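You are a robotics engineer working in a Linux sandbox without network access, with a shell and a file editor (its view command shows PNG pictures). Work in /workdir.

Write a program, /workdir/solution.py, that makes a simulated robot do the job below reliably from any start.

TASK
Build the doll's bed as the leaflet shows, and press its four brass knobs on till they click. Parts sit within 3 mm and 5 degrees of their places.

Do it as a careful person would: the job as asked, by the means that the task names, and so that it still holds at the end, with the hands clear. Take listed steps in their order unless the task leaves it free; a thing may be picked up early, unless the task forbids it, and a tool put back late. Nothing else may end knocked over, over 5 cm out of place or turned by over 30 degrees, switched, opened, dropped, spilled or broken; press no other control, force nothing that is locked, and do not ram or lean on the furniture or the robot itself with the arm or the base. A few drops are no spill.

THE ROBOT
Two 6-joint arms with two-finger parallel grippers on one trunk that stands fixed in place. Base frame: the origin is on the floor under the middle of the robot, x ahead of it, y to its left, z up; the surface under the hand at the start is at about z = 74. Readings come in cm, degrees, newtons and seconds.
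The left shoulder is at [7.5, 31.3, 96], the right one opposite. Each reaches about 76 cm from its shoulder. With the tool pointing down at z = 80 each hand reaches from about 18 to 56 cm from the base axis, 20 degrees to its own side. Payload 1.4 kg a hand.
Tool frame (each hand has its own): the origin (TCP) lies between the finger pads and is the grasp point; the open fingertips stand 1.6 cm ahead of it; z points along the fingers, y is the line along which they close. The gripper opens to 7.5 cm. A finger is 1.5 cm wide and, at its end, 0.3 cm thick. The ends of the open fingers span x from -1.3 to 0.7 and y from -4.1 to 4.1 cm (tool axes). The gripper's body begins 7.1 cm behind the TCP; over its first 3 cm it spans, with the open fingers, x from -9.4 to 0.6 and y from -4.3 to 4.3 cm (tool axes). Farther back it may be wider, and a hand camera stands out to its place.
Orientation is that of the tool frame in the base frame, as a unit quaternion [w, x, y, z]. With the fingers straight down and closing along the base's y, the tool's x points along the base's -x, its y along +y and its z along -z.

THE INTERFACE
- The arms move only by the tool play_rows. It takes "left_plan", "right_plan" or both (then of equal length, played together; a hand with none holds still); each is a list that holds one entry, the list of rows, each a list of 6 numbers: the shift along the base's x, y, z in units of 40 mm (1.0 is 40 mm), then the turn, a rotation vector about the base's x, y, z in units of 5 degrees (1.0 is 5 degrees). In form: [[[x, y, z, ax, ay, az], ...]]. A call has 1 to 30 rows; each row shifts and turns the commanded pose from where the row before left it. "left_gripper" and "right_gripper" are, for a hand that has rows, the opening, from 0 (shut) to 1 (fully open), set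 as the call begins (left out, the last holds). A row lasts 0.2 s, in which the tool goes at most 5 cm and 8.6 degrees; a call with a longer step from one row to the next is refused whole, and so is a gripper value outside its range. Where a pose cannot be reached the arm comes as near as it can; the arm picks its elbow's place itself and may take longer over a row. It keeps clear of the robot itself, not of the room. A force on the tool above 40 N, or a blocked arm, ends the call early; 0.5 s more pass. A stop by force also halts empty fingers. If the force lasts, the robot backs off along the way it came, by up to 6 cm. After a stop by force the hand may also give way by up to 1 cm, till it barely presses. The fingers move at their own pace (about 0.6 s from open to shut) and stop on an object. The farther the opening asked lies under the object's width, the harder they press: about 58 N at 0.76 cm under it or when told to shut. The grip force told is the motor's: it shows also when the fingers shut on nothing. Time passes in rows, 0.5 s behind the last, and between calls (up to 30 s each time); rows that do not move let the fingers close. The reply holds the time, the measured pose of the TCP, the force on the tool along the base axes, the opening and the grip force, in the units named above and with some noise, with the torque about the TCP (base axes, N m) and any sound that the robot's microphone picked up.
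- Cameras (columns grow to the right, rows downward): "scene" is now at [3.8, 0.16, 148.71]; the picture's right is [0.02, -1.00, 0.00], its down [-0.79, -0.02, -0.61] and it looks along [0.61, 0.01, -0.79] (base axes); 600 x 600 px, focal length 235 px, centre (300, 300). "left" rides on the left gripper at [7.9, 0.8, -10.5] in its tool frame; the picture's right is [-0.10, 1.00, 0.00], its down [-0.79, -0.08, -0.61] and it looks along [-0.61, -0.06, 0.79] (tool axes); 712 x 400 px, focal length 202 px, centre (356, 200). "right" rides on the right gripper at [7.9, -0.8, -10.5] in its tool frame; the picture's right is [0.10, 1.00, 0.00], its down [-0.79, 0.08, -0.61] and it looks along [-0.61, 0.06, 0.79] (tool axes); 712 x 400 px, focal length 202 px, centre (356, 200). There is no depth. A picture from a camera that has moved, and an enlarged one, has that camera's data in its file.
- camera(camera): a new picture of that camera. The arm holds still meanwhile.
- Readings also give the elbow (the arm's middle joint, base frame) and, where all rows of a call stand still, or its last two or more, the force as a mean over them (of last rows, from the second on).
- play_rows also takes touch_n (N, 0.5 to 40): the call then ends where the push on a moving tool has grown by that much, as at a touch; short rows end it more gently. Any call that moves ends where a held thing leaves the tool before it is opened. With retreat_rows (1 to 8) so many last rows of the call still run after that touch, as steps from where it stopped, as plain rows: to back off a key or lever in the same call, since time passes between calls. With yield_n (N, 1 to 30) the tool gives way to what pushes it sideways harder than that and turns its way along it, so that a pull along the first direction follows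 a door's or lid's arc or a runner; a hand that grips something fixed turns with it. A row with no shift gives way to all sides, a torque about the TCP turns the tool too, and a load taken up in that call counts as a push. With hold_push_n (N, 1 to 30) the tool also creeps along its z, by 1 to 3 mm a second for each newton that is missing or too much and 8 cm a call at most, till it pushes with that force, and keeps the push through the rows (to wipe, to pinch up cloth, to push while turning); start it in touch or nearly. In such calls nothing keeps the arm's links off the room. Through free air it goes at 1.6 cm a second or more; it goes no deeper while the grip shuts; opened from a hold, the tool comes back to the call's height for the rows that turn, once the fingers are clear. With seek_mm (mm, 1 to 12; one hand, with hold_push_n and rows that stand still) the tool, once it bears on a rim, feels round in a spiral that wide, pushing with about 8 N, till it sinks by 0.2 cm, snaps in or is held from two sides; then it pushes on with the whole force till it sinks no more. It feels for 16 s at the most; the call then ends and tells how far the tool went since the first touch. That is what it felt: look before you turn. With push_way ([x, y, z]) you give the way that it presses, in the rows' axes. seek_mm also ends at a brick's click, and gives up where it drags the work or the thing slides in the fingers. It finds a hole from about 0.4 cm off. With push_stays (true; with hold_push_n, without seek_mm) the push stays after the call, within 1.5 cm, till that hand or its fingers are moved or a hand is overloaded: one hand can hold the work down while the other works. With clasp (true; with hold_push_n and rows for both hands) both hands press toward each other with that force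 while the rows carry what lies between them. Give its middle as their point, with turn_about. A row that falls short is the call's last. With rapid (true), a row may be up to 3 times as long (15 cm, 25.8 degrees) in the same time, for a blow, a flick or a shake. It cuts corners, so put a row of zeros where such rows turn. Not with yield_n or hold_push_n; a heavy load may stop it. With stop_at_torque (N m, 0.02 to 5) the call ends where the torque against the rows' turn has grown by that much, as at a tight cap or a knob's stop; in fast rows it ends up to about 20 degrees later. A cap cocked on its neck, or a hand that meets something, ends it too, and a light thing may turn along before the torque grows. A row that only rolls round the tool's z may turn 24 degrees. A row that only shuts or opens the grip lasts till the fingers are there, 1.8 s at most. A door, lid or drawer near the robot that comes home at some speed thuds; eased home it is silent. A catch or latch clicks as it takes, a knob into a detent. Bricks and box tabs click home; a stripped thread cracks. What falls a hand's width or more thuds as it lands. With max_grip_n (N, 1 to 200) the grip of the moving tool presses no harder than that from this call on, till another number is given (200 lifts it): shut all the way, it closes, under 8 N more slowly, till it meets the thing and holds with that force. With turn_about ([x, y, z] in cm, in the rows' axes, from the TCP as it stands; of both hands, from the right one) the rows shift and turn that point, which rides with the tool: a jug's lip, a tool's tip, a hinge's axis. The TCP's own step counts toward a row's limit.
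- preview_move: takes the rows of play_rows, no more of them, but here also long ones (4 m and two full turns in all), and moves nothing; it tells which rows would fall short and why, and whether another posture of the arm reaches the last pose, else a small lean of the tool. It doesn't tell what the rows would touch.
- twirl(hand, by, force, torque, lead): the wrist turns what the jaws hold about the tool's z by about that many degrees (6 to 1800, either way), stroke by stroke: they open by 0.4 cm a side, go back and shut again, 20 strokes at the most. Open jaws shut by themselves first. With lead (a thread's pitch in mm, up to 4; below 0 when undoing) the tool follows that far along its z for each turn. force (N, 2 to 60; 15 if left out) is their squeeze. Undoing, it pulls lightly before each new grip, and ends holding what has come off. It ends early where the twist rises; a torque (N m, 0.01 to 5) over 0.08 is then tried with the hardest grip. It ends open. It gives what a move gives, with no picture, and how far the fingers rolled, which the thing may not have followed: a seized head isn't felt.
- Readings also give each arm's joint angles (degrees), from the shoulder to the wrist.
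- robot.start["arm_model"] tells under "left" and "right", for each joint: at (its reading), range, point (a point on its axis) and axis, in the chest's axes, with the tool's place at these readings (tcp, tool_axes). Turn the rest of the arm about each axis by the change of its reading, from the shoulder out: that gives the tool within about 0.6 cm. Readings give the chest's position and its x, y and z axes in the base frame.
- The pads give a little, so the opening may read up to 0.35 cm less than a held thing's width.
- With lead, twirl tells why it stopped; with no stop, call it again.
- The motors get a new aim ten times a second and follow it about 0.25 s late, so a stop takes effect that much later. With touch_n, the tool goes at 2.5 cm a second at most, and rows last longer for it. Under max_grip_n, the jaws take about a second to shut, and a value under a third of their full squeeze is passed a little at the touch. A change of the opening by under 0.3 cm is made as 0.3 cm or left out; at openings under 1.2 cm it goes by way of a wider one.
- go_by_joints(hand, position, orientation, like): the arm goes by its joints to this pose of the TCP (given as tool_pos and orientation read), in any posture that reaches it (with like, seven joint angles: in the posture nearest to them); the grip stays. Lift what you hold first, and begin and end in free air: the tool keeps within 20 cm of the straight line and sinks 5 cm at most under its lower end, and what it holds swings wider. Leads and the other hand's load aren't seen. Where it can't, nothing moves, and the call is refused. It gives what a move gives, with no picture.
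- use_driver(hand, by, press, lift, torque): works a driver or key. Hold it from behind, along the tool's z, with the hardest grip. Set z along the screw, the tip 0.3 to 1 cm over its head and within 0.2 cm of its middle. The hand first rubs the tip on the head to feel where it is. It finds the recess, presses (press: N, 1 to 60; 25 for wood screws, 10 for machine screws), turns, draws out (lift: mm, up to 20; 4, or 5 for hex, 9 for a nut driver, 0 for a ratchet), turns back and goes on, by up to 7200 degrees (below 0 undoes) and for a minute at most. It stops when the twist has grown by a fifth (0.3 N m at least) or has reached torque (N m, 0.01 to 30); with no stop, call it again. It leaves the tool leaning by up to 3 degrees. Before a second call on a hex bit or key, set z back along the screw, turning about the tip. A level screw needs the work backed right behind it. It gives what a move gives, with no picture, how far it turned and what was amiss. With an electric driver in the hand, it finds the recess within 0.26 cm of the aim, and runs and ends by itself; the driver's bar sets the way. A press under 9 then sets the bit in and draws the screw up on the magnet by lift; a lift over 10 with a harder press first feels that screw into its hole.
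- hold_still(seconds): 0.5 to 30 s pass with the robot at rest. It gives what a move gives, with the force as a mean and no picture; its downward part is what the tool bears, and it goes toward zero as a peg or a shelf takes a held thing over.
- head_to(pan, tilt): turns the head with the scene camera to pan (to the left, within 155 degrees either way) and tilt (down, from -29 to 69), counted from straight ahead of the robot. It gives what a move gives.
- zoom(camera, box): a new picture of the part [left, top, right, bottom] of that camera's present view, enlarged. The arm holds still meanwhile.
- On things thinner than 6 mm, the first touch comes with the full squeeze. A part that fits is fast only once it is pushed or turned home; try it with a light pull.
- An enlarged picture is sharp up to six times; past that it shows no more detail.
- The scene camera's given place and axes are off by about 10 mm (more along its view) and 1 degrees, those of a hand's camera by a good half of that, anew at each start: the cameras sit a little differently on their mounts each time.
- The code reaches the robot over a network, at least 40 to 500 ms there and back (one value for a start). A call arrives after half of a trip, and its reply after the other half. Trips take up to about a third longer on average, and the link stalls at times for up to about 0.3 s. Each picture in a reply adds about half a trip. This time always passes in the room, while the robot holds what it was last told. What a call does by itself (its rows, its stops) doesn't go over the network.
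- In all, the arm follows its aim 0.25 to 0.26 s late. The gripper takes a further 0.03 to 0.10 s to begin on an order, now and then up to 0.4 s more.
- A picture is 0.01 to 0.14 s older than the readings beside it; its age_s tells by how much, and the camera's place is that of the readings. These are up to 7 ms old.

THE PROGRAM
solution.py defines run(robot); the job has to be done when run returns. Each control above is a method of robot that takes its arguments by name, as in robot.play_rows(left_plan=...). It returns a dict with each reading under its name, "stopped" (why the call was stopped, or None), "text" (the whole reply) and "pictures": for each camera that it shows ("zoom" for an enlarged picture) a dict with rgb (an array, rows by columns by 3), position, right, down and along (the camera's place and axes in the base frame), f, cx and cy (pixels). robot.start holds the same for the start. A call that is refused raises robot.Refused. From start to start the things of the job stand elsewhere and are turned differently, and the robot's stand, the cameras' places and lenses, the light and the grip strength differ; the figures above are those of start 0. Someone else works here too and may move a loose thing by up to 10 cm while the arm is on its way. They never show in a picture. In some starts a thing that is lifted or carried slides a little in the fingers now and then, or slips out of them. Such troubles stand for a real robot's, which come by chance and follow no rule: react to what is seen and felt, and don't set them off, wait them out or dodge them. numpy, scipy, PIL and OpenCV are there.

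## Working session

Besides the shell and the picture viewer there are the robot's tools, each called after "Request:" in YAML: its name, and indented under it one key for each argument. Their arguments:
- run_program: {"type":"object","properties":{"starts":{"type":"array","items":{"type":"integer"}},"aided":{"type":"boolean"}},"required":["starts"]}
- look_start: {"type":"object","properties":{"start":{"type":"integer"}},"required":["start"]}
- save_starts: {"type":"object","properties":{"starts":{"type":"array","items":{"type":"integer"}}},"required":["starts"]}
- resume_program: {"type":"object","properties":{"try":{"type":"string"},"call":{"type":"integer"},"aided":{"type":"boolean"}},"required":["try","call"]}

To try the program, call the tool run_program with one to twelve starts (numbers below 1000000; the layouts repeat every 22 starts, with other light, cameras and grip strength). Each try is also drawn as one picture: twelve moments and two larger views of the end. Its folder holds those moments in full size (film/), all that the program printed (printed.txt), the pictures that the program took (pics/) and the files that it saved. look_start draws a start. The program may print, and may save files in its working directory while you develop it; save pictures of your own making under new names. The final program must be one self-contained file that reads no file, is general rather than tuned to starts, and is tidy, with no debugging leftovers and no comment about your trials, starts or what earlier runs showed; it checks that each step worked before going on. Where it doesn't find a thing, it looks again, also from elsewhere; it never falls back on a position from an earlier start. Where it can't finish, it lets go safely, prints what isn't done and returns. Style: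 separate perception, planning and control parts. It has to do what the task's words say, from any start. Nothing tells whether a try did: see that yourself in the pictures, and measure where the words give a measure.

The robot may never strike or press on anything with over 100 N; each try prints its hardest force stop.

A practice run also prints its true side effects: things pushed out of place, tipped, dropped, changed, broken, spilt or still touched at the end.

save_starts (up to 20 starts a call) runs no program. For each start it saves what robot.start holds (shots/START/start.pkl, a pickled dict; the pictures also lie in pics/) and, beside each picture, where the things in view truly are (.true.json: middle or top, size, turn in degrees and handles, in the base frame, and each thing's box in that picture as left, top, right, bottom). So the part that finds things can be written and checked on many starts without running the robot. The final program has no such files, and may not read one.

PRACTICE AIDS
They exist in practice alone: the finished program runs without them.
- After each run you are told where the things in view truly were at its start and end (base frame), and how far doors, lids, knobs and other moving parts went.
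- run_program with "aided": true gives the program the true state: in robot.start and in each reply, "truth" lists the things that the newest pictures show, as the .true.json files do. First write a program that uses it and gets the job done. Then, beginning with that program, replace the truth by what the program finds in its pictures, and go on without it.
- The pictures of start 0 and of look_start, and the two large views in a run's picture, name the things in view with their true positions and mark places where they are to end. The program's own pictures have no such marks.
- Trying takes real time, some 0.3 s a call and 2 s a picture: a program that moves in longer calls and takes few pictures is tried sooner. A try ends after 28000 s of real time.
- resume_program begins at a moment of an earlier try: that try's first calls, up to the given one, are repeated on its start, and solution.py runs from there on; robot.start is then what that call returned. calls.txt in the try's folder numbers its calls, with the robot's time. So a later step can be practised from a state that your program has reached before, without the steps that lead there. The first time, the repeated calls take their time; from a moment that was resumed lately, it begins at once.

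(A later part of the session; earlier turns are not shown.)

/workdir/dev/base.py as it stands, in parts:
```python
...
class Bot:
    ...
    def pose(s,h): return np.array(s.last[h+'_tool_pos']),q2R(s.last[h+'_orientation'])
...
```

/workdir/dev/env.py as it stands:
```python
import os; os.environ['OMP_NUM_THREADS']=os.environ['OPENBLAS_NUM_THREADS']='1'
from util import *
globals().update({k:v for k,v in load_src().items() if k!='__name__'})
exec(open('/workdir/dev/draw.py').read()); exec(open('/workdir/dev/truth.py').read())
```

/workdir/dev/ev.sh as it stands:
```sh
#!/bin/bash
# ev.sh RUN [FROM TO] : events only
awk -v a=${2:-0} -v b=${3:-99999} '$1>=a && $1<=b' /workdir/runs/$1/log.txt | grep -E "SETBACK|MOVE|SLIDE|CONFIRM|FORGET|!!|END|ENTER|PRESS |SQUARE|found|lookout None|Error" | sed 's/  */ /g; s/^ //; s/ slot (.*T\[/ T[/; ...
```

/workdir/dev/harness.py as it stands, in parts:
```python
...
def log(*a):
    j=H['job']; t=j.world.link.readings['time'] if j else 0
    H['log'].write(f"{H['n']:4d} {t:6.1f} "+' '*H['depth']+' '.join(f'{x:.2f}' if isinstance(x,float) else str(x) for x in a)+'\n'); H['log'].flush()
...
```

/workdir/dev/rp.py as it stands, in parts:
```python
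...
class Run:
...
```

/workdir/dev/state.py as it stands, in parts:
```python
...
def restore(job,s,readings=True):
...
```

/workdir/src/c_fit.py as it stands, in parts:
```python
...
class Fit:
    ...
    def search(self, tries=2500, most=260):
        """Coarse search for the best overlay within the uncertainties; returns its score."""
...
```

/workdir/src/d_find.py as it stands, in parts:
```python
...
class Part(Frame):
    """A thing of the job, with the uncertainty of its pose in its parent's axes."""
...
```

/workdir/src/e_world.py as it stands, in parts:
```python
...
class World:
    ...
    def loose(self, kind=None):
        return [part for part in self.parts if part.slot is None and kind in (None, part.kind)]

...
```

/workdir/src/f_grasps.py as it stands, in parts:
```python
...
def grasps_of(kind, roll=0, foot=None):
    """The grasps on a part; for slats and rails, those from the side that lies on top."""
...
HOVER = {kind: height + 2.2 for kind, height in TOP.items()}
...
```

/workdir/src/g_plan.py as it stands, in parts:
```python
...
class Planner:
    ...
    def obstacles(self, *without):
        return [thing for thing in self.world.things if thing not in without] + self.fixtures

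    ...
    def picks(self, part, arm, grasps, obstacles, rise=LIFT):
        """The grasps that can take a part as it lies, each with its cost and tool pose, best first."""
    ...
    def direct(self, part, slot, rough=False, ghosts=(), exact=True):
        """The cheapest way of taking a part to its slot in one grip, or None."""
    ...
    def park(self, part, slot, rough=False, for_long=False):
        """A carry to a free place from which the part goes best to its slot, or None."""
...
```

View /workdir/runs/026_start49/film.png

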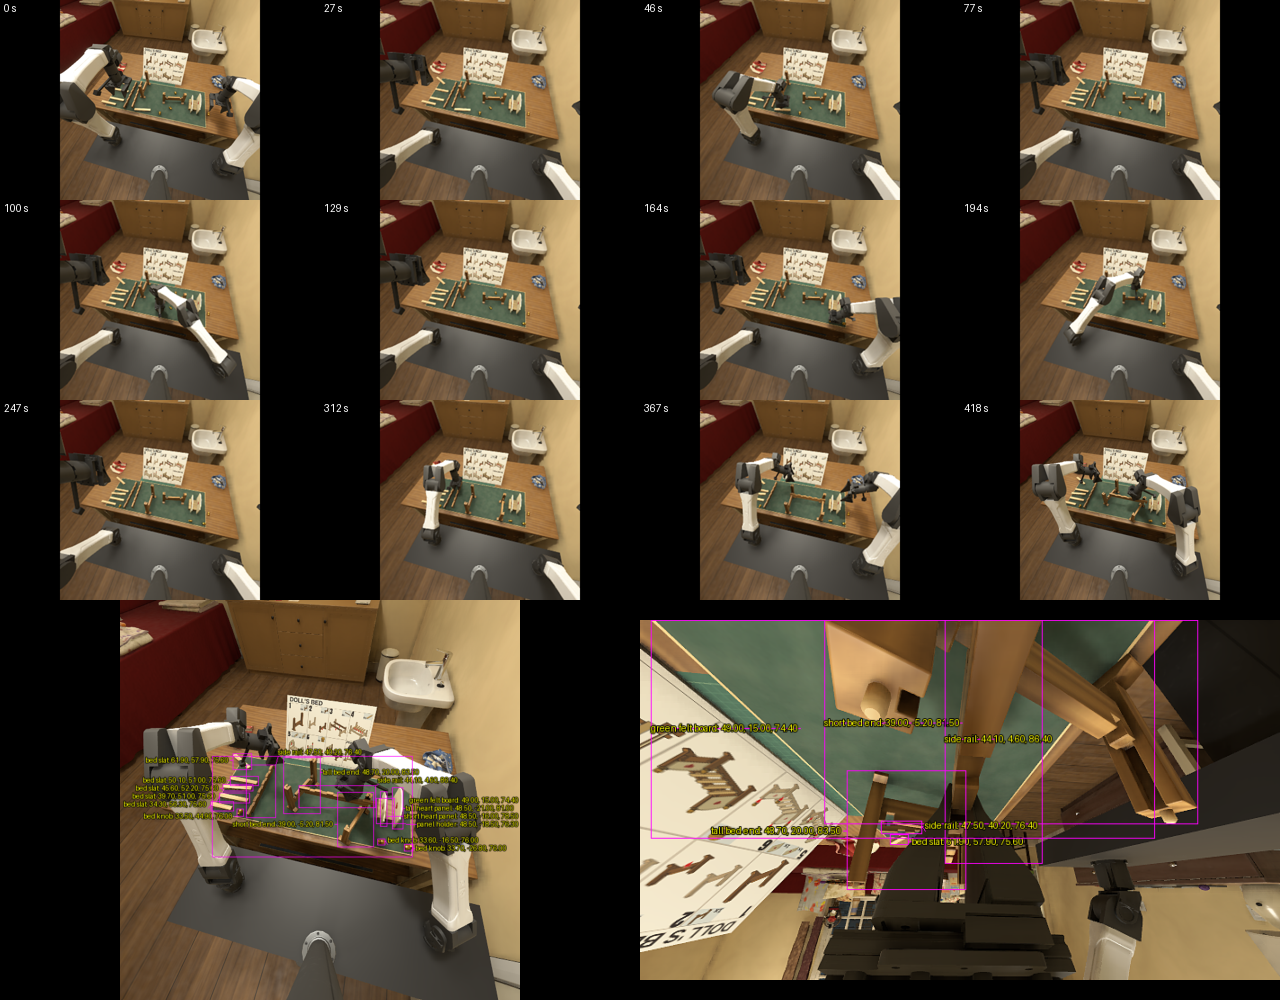

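```bash
cd /workdir && cat > dev/rail3.py <<'E'
import re,glob,sys,numpy as np
rows=[]
for f in sorted(glob.glob('/workdir/runs/%s/log.txt'%sys.argv[1])):
    last=None;ent=None;cur=None
    for l in open(f):
        if 'MOVE' in l: cur='rail' if 'MOVE rail' in l else None; ent=None
        if not cur: continue
        m=re.search(r'study off \[([^\]]*)\]',l)
        if m: last=np.array(m[1].split(),float)
        if 'ENTER True' in l: ent=last; rows.append([f.split('/')[-2][1:].replace('_start',''),ent,[]])
        m=re.search(r'CONFIRM (\w+) (\w+) rail \(.*? t([\d.]+)\).*?d\[[^\]]*\] \[([^\]]*)\]',l)
        if m and ent is not None: rows[-1][2].append((m[1][0],float(m[3]),np.array(m[4].split(),float)))
        m=re.search(r'SLIDE (\([^)]*\))',l)
        if m: rows[-1][2].append(m[1].replace(' ',''))
rows.sort(key=lambda r:-np.abs(r[1][[1,4]]).max())
for n,e,c in rows[:int(sys.argv[2])]:
    print(n,'al',e[[0,3]],'ac',e[[1,4]],'z',e[[2,5]].round(1),'->',' '.join(x if isinstance(x,str) else x[0]+('' if x[0]=='T' else str(x[2][[1,2,4,5]].round(1)).replace(' ',',').replace(',,',',')) for x in c[:7])[:110])
print(len(rows),'first-time seated',sum(c[0][0]=='T' for n,e,c in rows if c))
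E
python dev/rail3.py '02[56]_*' 22; python dev/rail3.py '026_*' 30 | grep "(" | cut -c1-8,60-200
```

```text
2563 al [-0.29 -0.28] ac [-0.37 -0.15] z [-1.2 -0.7] -> T
2663 al [-0.16 -0.16] ac [0.26 0.  ] z [-1.1 -1.1] -> F[-0.,,1.6,0.2,1.5] (0,0,-1) F[0.1,0.1,0.3,1.6] (1,0,-1) F[0.,0.1,0.3,1.6] (1,0,1) F[0.,0.,0.2,1.6]
2652 al [-0.07 -0.07] ac [0.24 0.05] z [-0.7 -0.3] -> T
2659 al [-0.08 -0.07] ac [0.21 0.12] z [-0.6 -0.2] -> T
2553 al [-0.02 -0.02] ac [0.02 0.19] z [-1.  -0.8] -> F[0.2,1.5,0.,1.4] F[0.2,1.5,0.1,0.9] F[0.2,1.5,0.,0.,] F[0.1,1.5,0.,0.,] F[0.1,1.5,0.,0.1] F[0.1,1.5,0.,0.1] F
2563 al [-0.16 -0.15] ac [0.16 0.01] z [-1.3 -1. ] -> F[-0.,,1.6,0.,,0.1] T
2546 al [0.01 0.01] ac [-0.05 -0.15] z [-0.5 -0.2] -> T
2547 al [-0.01 -0.01] ac [-0.01  0.15] z [-0.6 -0.5] -> F[,0.2,1.5,-0.,,0.,] F[0.2,1.5,0.1,0.1] T
2649 al [-0.08 -0.08] ac [-0.14 -0.15] z [-0.8 -0.5] -> F[0.4,1.1,0.4,1.1] F[0.4,1.1,0.5,1.1]
2655 al [-0.07 -0.06] ac [-0.15  0.04] z [-0.8 -0.4] -> F[-0.,-0.,-0.,,1.4] (1,0,1) T
2655 al [-0.14 -0.13] ac [-0.07 -0.15] z [-1.1 -0.5] -> T
2544 al [-0.07 -0.06] ac [0.14 0.01] z [-1.1 -0.6] -> F[-0.,,1.3,0.,-0.,] T
2656 al [0.01 0.01] ac [-0.03 -0.14] z [-0.9 -0.6] -> F[-0.1,0.,-0.,,1.5] (1,0,1) T
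2658 al [-0.1 -0.1] ac [-0.14 -0.09] z [-0.6 -0.3] -> T
2660 al [-0.05 -0.05] ac [0.14 0.09] z [-0.6 -0.3] -> T
2662 al [-0.12 -0.11] ac [-0.06 -0.12] z [-0.7 -0.2] -> T
2545 al [0.03 0.03] ac [0.02 0.11] z [-0.4 -0.4] -> F[-0.,,0.1,-0.,,1.5] T
2546 al [-0.03 -0.03] ac [ 0.11 -0.06] z [-0.8 -0.4] -> T
2551 al [-0.07 -0.06] ac [-0.11 -0.07] z [-0.8 -0.3] -> F[-0.,,0.,,0.,,1.6] F[0.,0.1,0.,1.4] T
2654 al [-0.13 -0.13] ac [-0.11 -0.05] z [-1.  -0.5] -> F[,0.,,0.,-0.,,1.4] (1,0,1) T
2661 al [-0.07 -0.07] ac [-0.11 -0.06] z [-0.6 -0.4] -> T
2550 al [-0.05 -0.05] ac [-0.09 -0.06] z [-0.6 -0.2] -> T
46 first-time seated 19
2663 al ,,1.6,0.2,1.5] (0,0,-1) F[0.1,0.1,0.3,1.6] (1,0,-1) F[0.,0.1,0.3,1.6] (1,0,1) F[0.,0.,0.2,1.6]
2655 al 0.,-0.,-0.,,1.4] (1,0,1) T
2656 al 1,0.,-0.,,1.5] (1,0,1) T
2654 al 0.,,0.,-0.,,1.4] (1,0,1) T
2653 al 0.,-0.,,0.,,1.6] (1,0,1) T
2653 al ,,0.1,-0.,,1.4] (1,0,-1) T
2656 al ,,1.5,0.,-0.,] (0,0,-1) T
2658 al ,,1.5,-0.,,1.4] (0,0,-1) T
2652 al 0.,,0.1,-0.,,1.4] (1,0,-1) T
2660 al 0.1,0.,,1.4] (1,0,1) T
2662 al 0.,,1.5,-0.,,1.5] (0,0,-1) F[0.,1.5,0.,1.5] (0,0,-1) F[0.,1.5,0.,0.,] (0,0,1) T
2654 al 1,-0.,-0.,,1.5] (1,0,1) T
2659 al ,,1.5,-0.,,1.6] (0,0,-1) T
2661 al ,,1.6,0.,,0.,] (0,0,-1) T
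```

```bash
cd /workdir && awk '$1>=880' runs/026_start52/log.txt | sed 's/  */ /g' | grep -vE " mv |lookout|anchor" | cut -c1-210 | tail -n +1 | grep -E "MOVE|inspect|room|SETBACK|found|FORGET|END" | head -24
```

```text
 880 1328.9 room 4.88 1.40
 882 1332.0 MOVE knob (32.22,7.24,76.00 y26.8 t90.0) -> park (32.22,7.24,76.20 y-134.8 t90.0) left cost 17.5 rough False lean 30
 885 1334.1 inspect True knob (32.00,7.59,76.00 y26.5 t90.8) moved 0.41,1 T[33.0, 7.2, 76.0] y27.0 t90 d[ 1.13 -0.66 -0. ]
 885 1334.1 room 5.00 1.40
 891 1344.9 room 4.88 1.40
 893 1348.1 MOVE knob (32.22,7.24,76.00 y26.8 t90.0) -> park (32.22,7.24,76.20 y-134.8 t90.0) left cost 17.5 rough False lean 30
 897 1350.9 inspect True knob (32.45,7.83,76.00 y26.5 t90.7) moved 0.63,1 T[33.4, 7.5, 76.0] y27.0 t90 d[ 1.09 -0.6 -0. ]
 897 1350.9 room 5.00 1.40
 903 1361.7 room 4.88 1.40
 905 1364.9 MOVE knob (32.22,7.24,76.00 y26.8 t90.0) -> park (32.22,7.24,76.20 y-134.8 t90.0) left cost 17.5 rough False lean 30
 908 1366.8 inspect True knob (31.91,7.38,76.00 y27.0 t90.9) moved 0.35,1 T[32.9, 7.0, 76.0] y27.0 t90 d[ 1.13 -0.65 -0. ]
 908 1366.8 room 5.00 1.40
 914 1377.3 room 4.90 1.40
 916 1380.5 MOVE knob (32.22,7.24,76.00 y26.8 t90.0) -> park (32.22,7.24,76.20 y-134.8 t90.0) left cost 17.5 rough False lean 30
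 920 1383.5 inspect True knob (32.11,7.69,76.00 y27.1 t90.8) moved 0.46,1 T[33.1, 7.3, 76.0] y28.0 t90 d[ 1.12 -0.66 -0. ]
 920 1383.5 room 5.00 1.40
 926 1393.7 room 4.90 1.40
 928 1396.9 MOVE knob (32.22,7.24,76.00 y26.8 t90.0) -> park (32.22,7.24,76.20 y-134.8 t90.0) left cost 17.5 rough False lean 30
 931 1398.8 inspect True knob (32.14,7.69,76.00 y26.2 t90.9) moved 0.46,1 T[33.2, 7.4, 76.0] y27.0 t90 d[ 1.19 -0.56 -0. ]
 931 1398.8 room 5.00 1.40
 937 1409.3 room 4.87 1.40
 939 1412.5 MOVE knob (32.22,7.24,76.00 y26.8 t90.0) -> park (32.22,7.24,76.20 y-134.8 t90.0) left cost 17.5 rough False lean 30
 943 1415.3 inspect True knob (32.19,7.64,76.00 y27.3 t90.8) moved 0.41,1 T[33.2, 7.3, 76.0] y28.0 t90 d[ 1.14 -0.61 -0. ]
 943 1415.3 room 5.00 1.40
```

```bash
cd /workdir && dev/ev.sh 026_start60 560 2000 150 | grep -v "heard" | head -60
```

```text
T 586 CONFIRM True short panel (41.4,-28.8,82.4 y-0.3 t0.6) T[41.0, -29.3, 85.4] y-90.0 t0
586 MOVE knob (40.6,-34.2,76.0 y14.3 t89.5) -> far knob of the tall end (50.1,-1.8,93.1 y-30.3) right cost 2.6 lean 30
T 625 CONFIRM True far knob of the tall end (50.1,-2.1,93.2 y-0.4 t2.6) T[49.7, -2.4, 92.9] y161.0 t0
626 PRESS (50.1,-2.1,93.2 y-0.4 t2.6) right lean 26
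650 PRESS (50.1,-1.9,93.2 y-1.5 t0.7) right lean 26
670 !! play_rows stopped in row 2 (right hand): the arm was blocked (hand on something outside); the commanded pose is now the measured one stopped in
677 PRESS (50.1,-1.9,93.2 y-2.0 t0.7) right lean 26
698 PRESS (50.1,-1.9,93.2 y-2.8 t0.7) right lean 26
715 !! play_rows stopped in row 2 (right hand): the arm was blocked (hand on something outside); the commanded pose is now the measured one stopped in
722 PRESS (50.1,-1.9,93.2 y-3.7 t0.7) right lean 26
739 !! play_rows stopped in row 2 (right hand): the arm was blocked (hand on something outside); the commanded pose is now the measured one stopped in
746 PRESS (50.1,-2.0,93.2 y-4.7 t0.8) right lean 26
763 !! play_rows stopped in row 2 (right hand): the arm was blocked (hand on something outside); the commanded pose is now the measured one stopped in
770 PRESS (50.1,-2.0,93.2 y-4.8 t0.8) right lean 26
786 !! play_rows stopped in row 2 (right hand): the arm was blocked (hand on something outside); the commanded pose is now the measured one stopped in
793 MOVE knob (34.1,-55.0,76.0 y-97.0 t90.0) -> park (36.4,-41.4,76.2 y27.1 t90.0) right cost 3.3 lean 15
798 found ['knob(33.9,-60.3,76.0 y-22.4 t91.6)']
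798 SETBACK the knob isn't where it was
803 found ['knob(45.4,-61.3,76.0 y-14.0 t89.9)']
803 MOVE knob (33.9,-50.0,76.0 y-45.1 t90.0) -> far knob of the short end (50.0,-28.9,89.1 y29.8) right cost 0.7 lean 30
T 849 CONFIRM True far knob of the short end (49.9,-28.9,89.1 y-0.4 t0.6) T[49.4, -29.4, 88.9] y-135.0 t0
850 PRESS (49.9,-28.9,89.1 y-0.4 t0.6) right lean 10
872 PRESS (49.9,-28.8,89.1 y-1.3 t0.2) right lean 10
893 PRESS (49.9,-28.8,89.1 y-1.5 t0.2) right lean 10
914 MOVE knob (34.0,-59.7,76.0 y-27.0 t91.6) -> near knob of the tall end (33.0,-1.6,93.1 y44.5) right cost 1.5 lean 17
T 1025 CONFIRM True near knob of the tall end (33.0,-1.7,93.2 y-0.4 t1.0) T[32.6, -2.3, 92.9] y-145.0 t0
1026 PRESS (33.0,-1.7,93.2 y-0.4 t1.0) left lean 15
1044 MOVE knob (45.2,-60.6,76.0 y-14.7 t89.9) -> park (33.5,-51.3,76.2 y-156.1 t90.0) right cost 3.9 lean 15
1062 MOVE knob (33.5,-51.3,76.0 y5.4 t90.0) -> near knob of the short end (32.9,-28.8,89.1 y-45.3) right cost 0.7 lean 15
T 1112 CONFIRM True near knob of the short end (32.9,-29.3,89.2 y0.2 t1.4) T[32.4, -29.3, 88.9] y-174.0 t0
1113 PRESS (32.9,-29.3,89.2 y0.2 t1.4) right lean 9
1134 PRESS (32.8,-28.8,89.2 y-0.3 t0.4) right lean 10
1157 END undone ["the far knob of the tall end hasn't clicked"]
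```

```bash
cd /workdir && cat > /tmp/t7.py <<'E'
import sys; sys.path.insert(0,'/workdir/dev')
from rp import *
r=Run('026_start52'); st=[x for x in r.R if x['t']=='step']
restore(r.job,st[-2]['state']); W=r.W; P=r.job.planner
slot=[s for s in P.slots if s.part is None][0]; print(slot.name,slot.pose.p)
seated=Part('knob',slot.pose); fixed=P.obstacles(*W.loose(),W.holder)
for a in W.arms:
    pk=P.picks(seated,a,grasps_of('knob'),fixed,HOVER['knob']); print(a.side,[(round(float(c),1),round(np.degrees(np.arccos(-t.R[2,2]))*np.sign(t.R[2,0]))) for c,g,t in pk])
for part in W.loose('knob'):
    print(part.pose.p,part.pose.R[:,2])
    for a in W.arms: print('  picks',a.side,len(P.picks(part,a,grasps_of('knob'),P.obstacles())))
    for rough in (False,True):
        c=P.direct(part,slot,rough); print('  direct',c and c.cost); c=P.park(part,slot,rough); print('  park',c and (c.cost,c.settled.p,c.settled.R[:,2]))
E
python /tmp/t7.py; dev/ev.sh 026_start52 640 890 150 | grep -v heard | head -14; cat dev/press.py | head -30
```

```text
near knob of the tall end [31.69 -3.49 93.16]
left [(0.1, -15), (0.1, -30), (0.1, 30), (0.3, 15), (0.8, -45), (0.9, 0)]
right [(0.0, -15), (0.0, 15), (0.0, 30), (0.0, -30), (0.4, 0), (0.8, -45)]
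[32.22  7.24 76.  ] [ 0.45 -0.89  0.  ]
  picks left 3
  picks right 1
  direct None
  park (np.float64(15.504006230592815), array([32.22,  7.24, 76.  ]), array([ 0.45, -0.89,  0.  ]))
  direct None
  park (np.float64(17.025829977410268), array([32.22,  7.24, 76.  ]), array([ 0.45, -0.89,  0.  ]))
644 MOVE knob (31.9,-60.8,76.0 y-158.2 t92.7) -> park (31.9,-55.9,76.2 y9.0 t90.0) right cost 3.6 lean 4
655 MOVE knob (31.9,-55.9,76.0 y-36.0 t90.0) -> far knob of the short end (48.8,-30.6,89.1 y-30.3) right cost 0.6 lean 30
T 692 CONFIRM True far knob of the short end (48.7,-30.6,89.1 y-0.1 t0.5) T[49.9, -30.7, 88.9] y125.0 t0
693 PRESS (48.7,-30.6,89.1 y-0.1 t0.5) right lean 10
711 MOVE knob (32.4,-39.3,76.0 y-45.5 t90.0) -> park (34.0,10.6,76.2 y-120.0 t90.0) right cost 17.8 lean 15
730 MOVE knob (34.0,10.6,76.0 y41.5 t90.0) -> park (32.2,7.2,76.2 y-134.8 t90.0) left cost 17.5 lean 30
742 MOVE knob (32.2,7.2,76.0 y26.8 t90.0) -> park (32.2,7.2,76.2 y-134.8 t90.0) left cost 17.5 lean 30
753 MOVE knob (32.2,7.2,76.0 y26.8 t90.0) -> park (32.2,7.2,76.2 y-134.8 t90.0) left cost 17.5 lean 15
765 MOVE knob (32.2,7.2,76.0 y26.8 t90.0) -> park (32.2,7.2,76.2 y-134.8 t90.0) left cost 17.5 lean 30
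776 MOVE knob (32.2,7.2,76.0 y26.8 t90.0) -> park (32.2,7.2,76.2 y-134.8 t90.0) left cost 17.5 lean 30
788 MOVE knob (32.2,7.2,76.0 y26.8 t90.0) -> park (32.2,7.2,76.2 y-134.8 t90.0) left cost 17.5 lean 30
799 MOVE knob (32.2,7.2,76.0 y26.8 t90.0) -> park (32.2,7.2,76.2 y-134.8 t90.0) left cost 17.5 lean 30
811 MOVE knob (32.2,7.2,76.0 y26.8 t90.0) -> park (32.2,7.2,76.2 y-134.8 t90.0) left cost 17.5 lean 30
822 MOVE knob (32.2,7.2,76.0 y26.8 t90.0) -> park (32.2,7.2,76.2 y-134.8 t90.0) left cost 17.5 lean 30
import sys,glob,re,numpy as np
for d in sorted(sum([glob.glob('/workdir/runs/'+p) for p in sys.argv[1:]],[])):
    try: L=open(d+'/log.txt').read().split('\n')
    except: continue
    cur=None; name=''
    for l in L:
        t=l.split()
        if len(t)<3: continue
        if t[2]=='----' and t[3]=='press': name=t[4]+' '+t[8]
        if t[2]=='PRESS': cur=[f"{d.split('/')[-1]} {t[0]} {name} {t[-3][0]}{t[-1]} tilt{re.search(r' t([0-9.]+)',l).group(1)}"]; n=None; ev=''
        elif cur is None: continue
        elif t[2]=='grip' and t[3]=='0.00': cur.append('w'+t[5])
        elif t[2]=='newtons': n=t[3]
        elif t[2]=='!!': ev+=''.join(k[0].upper() for k in('snap','pop','thud','blocked','force') if k in l)
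        elif t[2]=='bear':
            a=[np.array(x.replace(',',' ').split(),float) for x in re.findall(r'\[([^\]]*)\]',l)]
            cur.append(f"{n}:{a[2][2]:.0f}/{a[1][1]:.1f}{ev}" if n else ev); n=None; ev=''
        elif t[2] in('PRESSED','SETBACK'): print(' '.join(cur),ev); cur=None
```

```bash
cd /workdir && awk '$1>=626 && $1<=792' runs/026_start60/log.txt | sed 's/  */ /g' | grep -E "PRESS|bear|newtons|grip|steered|FIT" | sed 's/FIT.*q\([0-9.]*\) | bed.*/FIT/' | grep -v "^ *[0-9]* [0-9.]* FIT" | cut -d' ' -f2,4- | cut -c1-190 | awk '/newtons/{n=$3;next} /bear/{sub(/lead \[[^]]*\]/,""); print "  ",n,$0;next} {print}' | head -75
```

```text
626 PRESS (50.18,-2.15,93.20 y-0.4 t2.6) right lean 26
633 steered 1 [-0.2 -0.1 -0.9 -0. -0.1 -0. -0.2 -0.1 -0.8]
635 steered 2 [-0.1 -0.1 -0.1 0. -0. -0. 0.2 -0.1 -0.1]
636 grip 0.00 -> 2.05
   12 637 bear  dq [-0.07 0.18 0.15 0.04 -0.09 -0.11] F [5.8, 5.3, 13.8] None
   18 638 bear  dq [ 0.06 0.29 0.23 0.43 -0.07 -0.09] F [-4.4, -3.8, 12.9] None
   24 639 bear  dq [ 0.04 0.93 -0.38 1.28 -0.17 -0.2 ] F [-1.2, -1.4, 21.4] None
   29 640 bear  dq [ 0.1 1.47 -0.3 1.32 -0.21 -0.19] F [-0.2, -0.6, 24.0] None
   12 641 bear  dq [ 0.01 0.49 -0.42 0.57 0.01 -0.08] F [3.7, 3.1, 12.3] None
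   24 642 bear  dq [ 0.03 0.67 0.11 0.93 -0.17 -0.21] F [1.6, 1.4, 21.8] None
   30 643 bear  dq [ 0.04 0.93 0.33 0.81 -0.15 -0.2 ] F [3.4, 2.9, 27.0] None
   30 644 bear  dq [ 0.15 0.21 -0.27 0.33 0.23 -0.06] F [-3.1, -1.7, 2.0] None
645 grip 4.20 -> 4.24
646 PRESSED 0
650 PRESS (50.18,-1.92,93.24 y-1.5 t0.7) right lean 26
658 steered 1 [-0.6 0.8 -1. -0.2 0.3 -0. -0.7 0.8 -1. ]
661 steered 3 [-0.2 -0. -0.6 -0.1 -0. -0. -0.6 -0.1 -0.6]
662 grip 0.00 -> 2.11
   12 663 bear  dq [ 0.02 0.1 0.38 -0.13 -0.17 -0.07] F [-2.8, -2.1, 9.8] None
   18 664 bear  dq [ 0.11 0.23 0.38 0.16 -0.29 -0.09] F [-1.1, -1.5, 15.1] None
   24 665 bear  dq [ 0.1 0.29 0.88 0.18 -0.38 -0.11] F [-1.2, -1.0, 20.7] None
   29 666 bear  dq [ 0.15 0.9 0.79 0.29 -0.38 -0.11] F [-4.8, -3.4, 23.7] None
   12 667 bear  dq [ 0.18 0.16 0.26 -0.05 -0.18 0.01] F [-4.6, -3.0, 8.3] None
   24 668 bear  dq [ 0.15 0.4 0.51 0.3 -0.38 -0.06] F [-2.7, -1.7, 20.1] None
   30 669 bear  dq [ 0.18 1.08 0.51 0.53 -0.41 -0.08] F [0.9, -0.6, 25.6] None
   35 670 bear  dq [ 0.08 0.19 -0.04 0.07 -0.07 0.04] F [-0.5, 0.7, 3.8] stopped in row 2 (right hand): the arm was blocked (hand on something outside); the commanded pose 
   35 671 bear  dq [ 0.05 0.17 -0.13 0.1 -0.1 -0.01] F [-1.4, -1.5, 1.5] None
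672 grip 4.20 -> 4.21
673 PRESSED 0
677 PRESS (50.16,-1.99,93.24 y-2.0 t0.7) right lean 26
685 steered 1 [0.3 0.4 0. 0. 0. 0. 0.2 0.4 0.1]
686 grip 0.00 -> 2.06
   12 687 bear  dq [ 0.11 0.25 0.13 0.2 -0.21 -0.04] F [0.1, 0.8, 8.5] None
   18 688 bear  dq [ 0.03 0.38 0.15 0.44 -0.32 0. ] F [0.3, 0.2, 15.6] None
   24 689 bear  dq [ 0.09 0.4 0.79 0.36 -0.4 0.01] F [2.7, 2.4, 21.9] None
   29 690 bear  dq [ 0.01 0.64 0.83 0.39 -0.51 0.01] F [-0.6, 0.5, 24.4] None
   12 691 bear  dq [ 0.04 0.41 0.01 0.29 -0.3 0.05] F [-7.8, -6.7, 5.4] None
   12 692 bear  dq [ 0.11 0.08 -0.14 0.14 -0.02 0.12] F [1.1, -0.2, 0.0] None
693 grip 4.20 -> 4.25
694 PRESSED 0
698 PRESS (50.19,-1.98,93.24 y-2.8 t0.7) right lean 26
706 steered 2 [-0.4 0.5 -0.4 -0.1 0. -0. -0.6 0.5 -0.3]
707 grip 0.00 -> 2.12
   12 708 bear  dq [ 0.12 0.22 0.14 0.03 -0.17 0.02] F [5.9, 3.8, 12.6] None
   18 709 bear  dq [ 0.17 0.2 0.5 -0.01 -0.24 -0.04] F [6.3, 4.3, 19.3] None
   24 710 bear  dq [ 0.11 0.11 1.22 -0.08 -0.37 -0.07] F [0.3, 0.1, 20.7] None
   29 711 bear  dq [ 0.11 0.22 1.24 -0.08 -0.39 -0.1 ] F [4.1, 2.8, 28.5] None
   12 712 bear  dq [ 0.18 -0.04 0.69 -0.39 -0.17 0.04] F [-3.1, -2.5, 8.6] None
   24 713 bear  dq [ 0.28 0.11 1.22 -0.09 -0.39 -0.05] F [-0.5, -0.5, 20.3] None
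   30 714 bear  dq [ 0.19 0.92 1.02 0.1 -0.38 -0.08] F [-5.7, -4.7, 21.7] None
   35 715 bear  dq [ 0.17 -0.01 0.46 -0.34 -0.08 0.03] F [0.6, 0.2, 3.8] stopped in row 2 (right hand): the arm was blocked (hand on something outside); the commanded pose 
   35 716 bear  dq [ 0.09 -0.1 0.44 -0.38 -0.08 -0.07] F [2.9, 2.8, 3.5] None
717 grip 4.20 -> 4.22
718 PRESSED 0
722 PRESS (50.16,-1.99,93.24 y-3.7 t0.7) right lean 26
730 steered 1 [-0.4 0.3 -0.6 -0.2 0.1 -0. -0.6 0.3 -0.5]
731 grip 0.00 -> 2.12
   12 732 bear  dq [-0.01 0.23 0.1 0.16 -0.14 0.03] F [-6.2, -4.3, 6.1] None
   18 733 bear  dq [ 0.04 0.39 0.08 0.46 -0.28 -0.07] F [-3.3, -3.0, 13.9] None
   24 734 bear  dq [ 0.05 0.52 0.09 0.56 -0.4 -0.09] F [-5.1, -3.7, 18.3] None
   29 735 bear  dq [ 0.14 1.25 0.07 0.93 -0.38 -0.09] F [-5.3, -3.5, 23.0] None
   12 736 bear  dq [ 0.08 0.75 -0.82 0.84 -0.22 0. ] F [5.4, 4.8, 14.0] None
   24 737 bear  dq [ 0.01 0.75 -0.01 0.94 -0.38 -0.08] F [4.3, 3.4, 23.6] None
   30 738 bear  dq [ 0.03 1.03 0.38 0.74 -0.39 -0.09] F [4.6, 4.3, 29.0] None
   35 739 bear  dq [ 0.05 0.33 -0.24 0.34 -0.08 0. ] F [0.5, 1.3, 4.1] stopped in row 2 (right hand): the arm was blocked (hand on something outside); the commanded pose is
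   35 740 bear  dq [-0.01 0.22 -0.21 0.27 -0.08 0.02] F [0.5, 1.0, 2.8] None
741 grip 4.20 -> 4.22
742 PRESSED 0
746 PRESS (50.18,-2.01,93.25 y-4.7 t0.8) right lean 26
754 steered 1 [-0.1 0.1 0.3 -0.1 -0. 0. -0.1 0.1 0.4]
755 grip 0.00 -> 2.06
   12 756 bear  dq [ 0.1 -0.18 0.99 -0.62 -0.17 0.08] F [8.3, 5.1, 13.2] None
   18 757 bear  dq [ 0.09 -0.1 1.09 -0.39 -0.39 0.02] F [2.2, 1.7, 16.6] None
   24 758 bear  dq [ 0.07 0.01 1.49 -0.3 -0.48 -0.06] F [3.9, 3.4, 23.1] None
   29 759 bear  dq [-0.05 0.2 1.49 -0.2 -0.5 -0.04] F [0.1, 0.1, 24.4] None
```

```bash
cd /workdir; ls; wc -l src/*.py; cat dev/cfg.json; ls runs | tail -20; nproc
```

```text
bak
dev
pics
runs
shots
solution.py
src
start0
   264 src/a_geometry.py
   116 src/b_models.py
   213 src/b_robot.py
   317 src/c_fit.py
   304 src/d_find.py
   308 src/e_world.py
   283 src/f_grasps.py
   446 src/g_plan.py
   174 src/h_drive.py
   418 src/i_hand.py
   253 src/j_job.py
  3096 total
{"setbacks":5,"limit":2300}
025_start48
025_start50
025_start51
025_start53
025_start57
025_start58
025_start61
025_start63
026_start49
026_start52
026_start53
026_start54
026_start55
026_start56
026_start58
026_start59
026_start60
026_start61
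026_start62
026_start63
2
```

```bash
cd /workdir; cat src/j_job.py
```

```text
# ======================================================================================
# The job
# ======================================================================================

class Job:
    SETBACKS, TRIES, PRESSES = 7, 24, 7
    SKEW = 0.22
    CLOSER_SKEW = {"short panel": 0.1, None: 0.15}  # while the short end can still be lifted, and at the end

    def __init__(self, robot):
        link = Link(robot)
        self.world = World(link, [Drive(link, side) for side in ("left", "right")])
        self.planner = Planner(self.world)
        self.hands = {arm: Hand(self.world, self.planner, arm) for arm in self.world.arms}
        self.clearings, self.presses, self.squarings = (collections.Counter() for _ in range(3))
        self.clicked, self.resited = set(), False

    @property
    def stage(self):
        return sum(slot.part is not None for slot in self.planner.slots)

    def rest(self, but=None):
        for arm, hand in self.hands.items():
            if arm is not but:
                hand.rest()

    def hand(self, arm):
        """One arm's hand, with the other arm out of its way."""
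        self.rest(but=arm)
        return self.hands[arm]

    def prepare(self):
        """Finds the board and the parts, and how the arms and their cameras truly stand."""
        world = self.world
        for arm in world.arms:
            arm.drive.anchor(arm.q - (0, 8, 0, 0, 0, 0))
            arm.drive.travel([rest_joints(arm)], FULL_OPENING)
        if not world.first_survey():
            raise Setback("the board isn't in sight")
        for arm in world.arms:
            side = np.sign(arm.linkage.base[1])
            for k, (x, y, z, yaw) in enumerate(((40, side * 10, 102, -side * 30),
                                                (42, np.clip(world.board.pose.p[1], -8, 8) + side * 28, 97, 0))):
                self.hand(arm).travel(arm.calibration.solve(np.array([x, y, z]), leaning(10, yaw)))
                picture = world.link.picture(arm.side)
                if k == 0:
                    arm.fit_camera([world.start_pictures[arm.side], picture])
                view = View(picture, arm.camera)
                world.fit([view])
                world.find_missing(view)
        self.planner.choose_site()

    def search(self, kind):
        """Looks for a missing part with each hand from above."""
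        world = self.world
        for arm, y, x in itertools.product(world.arms, (30, 8, 52), (40, 28)):
            q = arm.calibration.solve(np.array([x, y * np.sign(arm.linkage.base[1]), 103]), leaning(5))
            if world.missing(kind) and arm.linkage.room(q) > 3 and self.planner.route(arm, q, arm.opening):
                self.hand(arm).travel(q)
                world.find_missing(world.look(arm), every_way=True)

    def put_away(self, hand):
        """Puts what a hand holds on the felt, or a panel back in its holder."""
        part = hand.load
        if part is not None and part.family == "panel":
            slot = holder_slot(part.kind, hand.origin)
            hand.bring(slot.pose, slot.hover)
            if not hand.seat(slot):
                raise Setback(f"the {part.kind} doesn't go back in its holder")
        elif part is not None:
            hand.set_down(self.planner.put_aside(part, hand.arm, hand.origin, hand.taken_at))

    def take_stock(self):
        """After a setback: empties the hands, draws them back and checks where everything is."""
        for arm, hand in self.hands.items():
            if hand.load is not None:
                self.put_away(self.hand(arm))
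        self.rest()
        self.world.survey()

    def check(self, part, slot, arm):
        """Looks whether a part that was let go sits in its slot; if it seems not to, again from the side."""
        expected = part.pose
        if not (self.world.confirm(part, slot, arm) or slot.guides(part.pose)):
            seen = part.pose
            self.hands[arm].face(slot)
            part.place(expected)
            if not (self.world.confirm(part, slot, arm) or slot.guides(part.pose)):
                part.place(seen)
                raise Setback(f"the {slot.name} isn't in its place")

    def move(self, carry, slot):
        """Takes a part to a free place, or to its slot while the other hand's camera watches.

        Returns False if the move has to be planned anew.
        """
        hand = self.hand(carry.arm)
        if not hand.take(carry):
            return False
        if carry.settled is not None:
            hand.set_down(carry)
            return True
        hand.bring(carry.release, slot.hover)
        for arm, other in self.hands.items():
            if other is not hand and slot.kind != "tall end" and other.face(slot):
                self.world.look(arm)
        if not any(hand.seat(slot) for _ in range(3)):
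            raise Setback(f"the {slot.name} doesn't go in")
        self.check(carry.part, slot, carry.arm)
        return True

    def make_room(self, parts):
        """Moves one of these parts out of the bed's way; returns whether it tried to."""
        for part in parts:
            slot = self.planner.last_slot(part.kind)
            carry = self.clearings[part] < 6 and self.planner.next_carry([part], slot, for_long=True)
            if carry:
                self.clearings[part] += 1
                self.clearings[part] += 2 * self.move(carry, slot)
                return True
        return False

    def fill(self, slot):
        """Makes one move toward filling a slot; until the frame stands, parts in its way go first."""
        planner, loose = self.planner, self.world.loose
        blocking = list(filter(planner.in_the_way, loose())) if slot in planner.slots[:4] else []
        urgent = [part for part in blocking if part.kind == slot.kind]
        carry = planner.next_carry(urgent, slot) or planner.next_carry(loose(slot.kind), slot)
        blocking = [part for part in blocking if not (carry and part is carry.part)]
        if self.make_room(blocking):
            return
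        if blocking and self.stage == 0 and not self.resited:
            self.resited = True
            planner.choose_site()
            return
        if carry is None:
            for part in loose(slot.kind):
                if part.corners()[:, 2].min() < self.world.BOARD_LEVEL + 1:
                    self.world.forget(part)
            self.search(slot.kind)
            raise Setback(f"no {slot.kind} was within reach")
        self.move(carry, slot)

    def riders(self, slot):
        return [part for part in self.world.loose(slot.kind) if slot.guides(part.pose)]

    def shunt(self, slot):
        """Works the rail that lies in the ends' notches toward its seat."""
        carry = self.planner.straddle(self.riders(slot)[0], slot)
        if carry is None:
            raise Setback(f"the {slot.name} can't be reached")
        self.hand(carry.arm).shunt(carry, slot)
        self.check(carry.part, slot, carry.arm)

    def square(self, slot):
        """Brings the short end back in line with the tall one."""
        panel = [other for other in self.planner.slots if other.kind == "short panel" and other.part]
        held = (panel + [slot])[0]
        carry = self.planner.handle(held.part)
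        self.squarings[self.stage] += 1
        if carry is None:
            raise Setback(f"the {held.name} can't be reached")
        try:
            self.hand(carry.arm).square(carry, slot)
        finally:
            if held.part is not None and held.part.parent is None:
                self.check(carry.part, held, carry.arm)

    def press(self, slot):
        knob, clicks = slot.part, self.world.link.clicks
        carry = self.planner.handle(knob)
        if carry is None:
            raise Setback(f"the {slot.name} can't be reached from above")
        try:
            self.hand(carry.arm).press(carry, self.presses[knob])
        finally:
            if self.world.link.clicks > clicks:
                self.clicked.add(knob)
        self.presses[knob] += 1
        self.world.study(carry.arm, knob.corners())

    def unclicked(self):
        """The slots whose knob stands on its peg, but hasn't been heard to snap on."""
        return [slot for slot in self.planner.slots
                if slot.kind == "knob" and slot.part and slot.part not in self.clicked]

    def next_step(self):
        """The first thing that the bed still needs, as a method and a slot; or None."""
        slots = self.planner.slots
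        empty = [slot for slot in slots if slot.part is None]
        for slot in self.unclicked():
            if self.presses[slot.part] < self.PRESSES:
                return self.press, slot
        if empty and self.riders(empty[0]):
            return self.shunt, empty[0]
        closer = self.CLOSER_SKEW.get(empty[0].kind if empty else None, self.SKEW)
        if slots[0].part and slots[1].part and abs(skew(slots[1])) > (
                closer if self.squarings[self.stage] < 2 else self.SKEW):
            return self.square, slots[1]
        return (self.fill, empty[0]) if empty else None

    def build(self):
        """Builds the bed in the leaflet's order, till it is done or a step has failed too often."""
        self.prepare()
        setbacks, tries, unsure = collections.Counter(), collections.Counter(), False
        while unsure or self.next_step():
            stage = self.stage
            tries[stage] += 1
            if setbacks[stage] > self.SETBACKS or tries[stage] > self.TRIES:
                return
            try:
                if unsure:
                    self.take_stock()
                else:
                    step, slot = self.next_step()
                    step(slot)
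                unsure = False
            except Setback as setback:
                print(f"Setback: {setback}.")
                setbacks[stage] += 1
                unsure = True

    def undone(self):
        """What the bed still lacks, in words."""
        slots = self.planner.slots
        if not slots:
            return ["nothing is built"]
        lacks = [f"the {slot.name} isn't in" for slot in slots if slot.part is None]
        lacks += [f"the {slot.name} hasn't clicked" for slot in self.unclicked()]
        askew = slots[0].part and slots[1].part and abs(skew(slots[1])) > 0.3
        return lacks + ["the bed is askew"] * bool(askew)

    def withdraw(self):
        """Leaves the hands empty and clear of the bed, as far as that can be done."""
        for hand in self.hands.values():
            try:
                self.put_away(hand)
                hand.rest()
            except Setback as setback:
                print(f"Setback: {setback}.")


def run(robot):
    job = Job(robot)
    try:
        job.build()
    except Setback as setback:
        print(f"Setback: {setback}.")
    job.withdraw()
    lacks = job.undone()
    print("Not done: " + "; ".join(lacks) + "." if lacks else "The bed is built and all four knobs have clicked.")
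```

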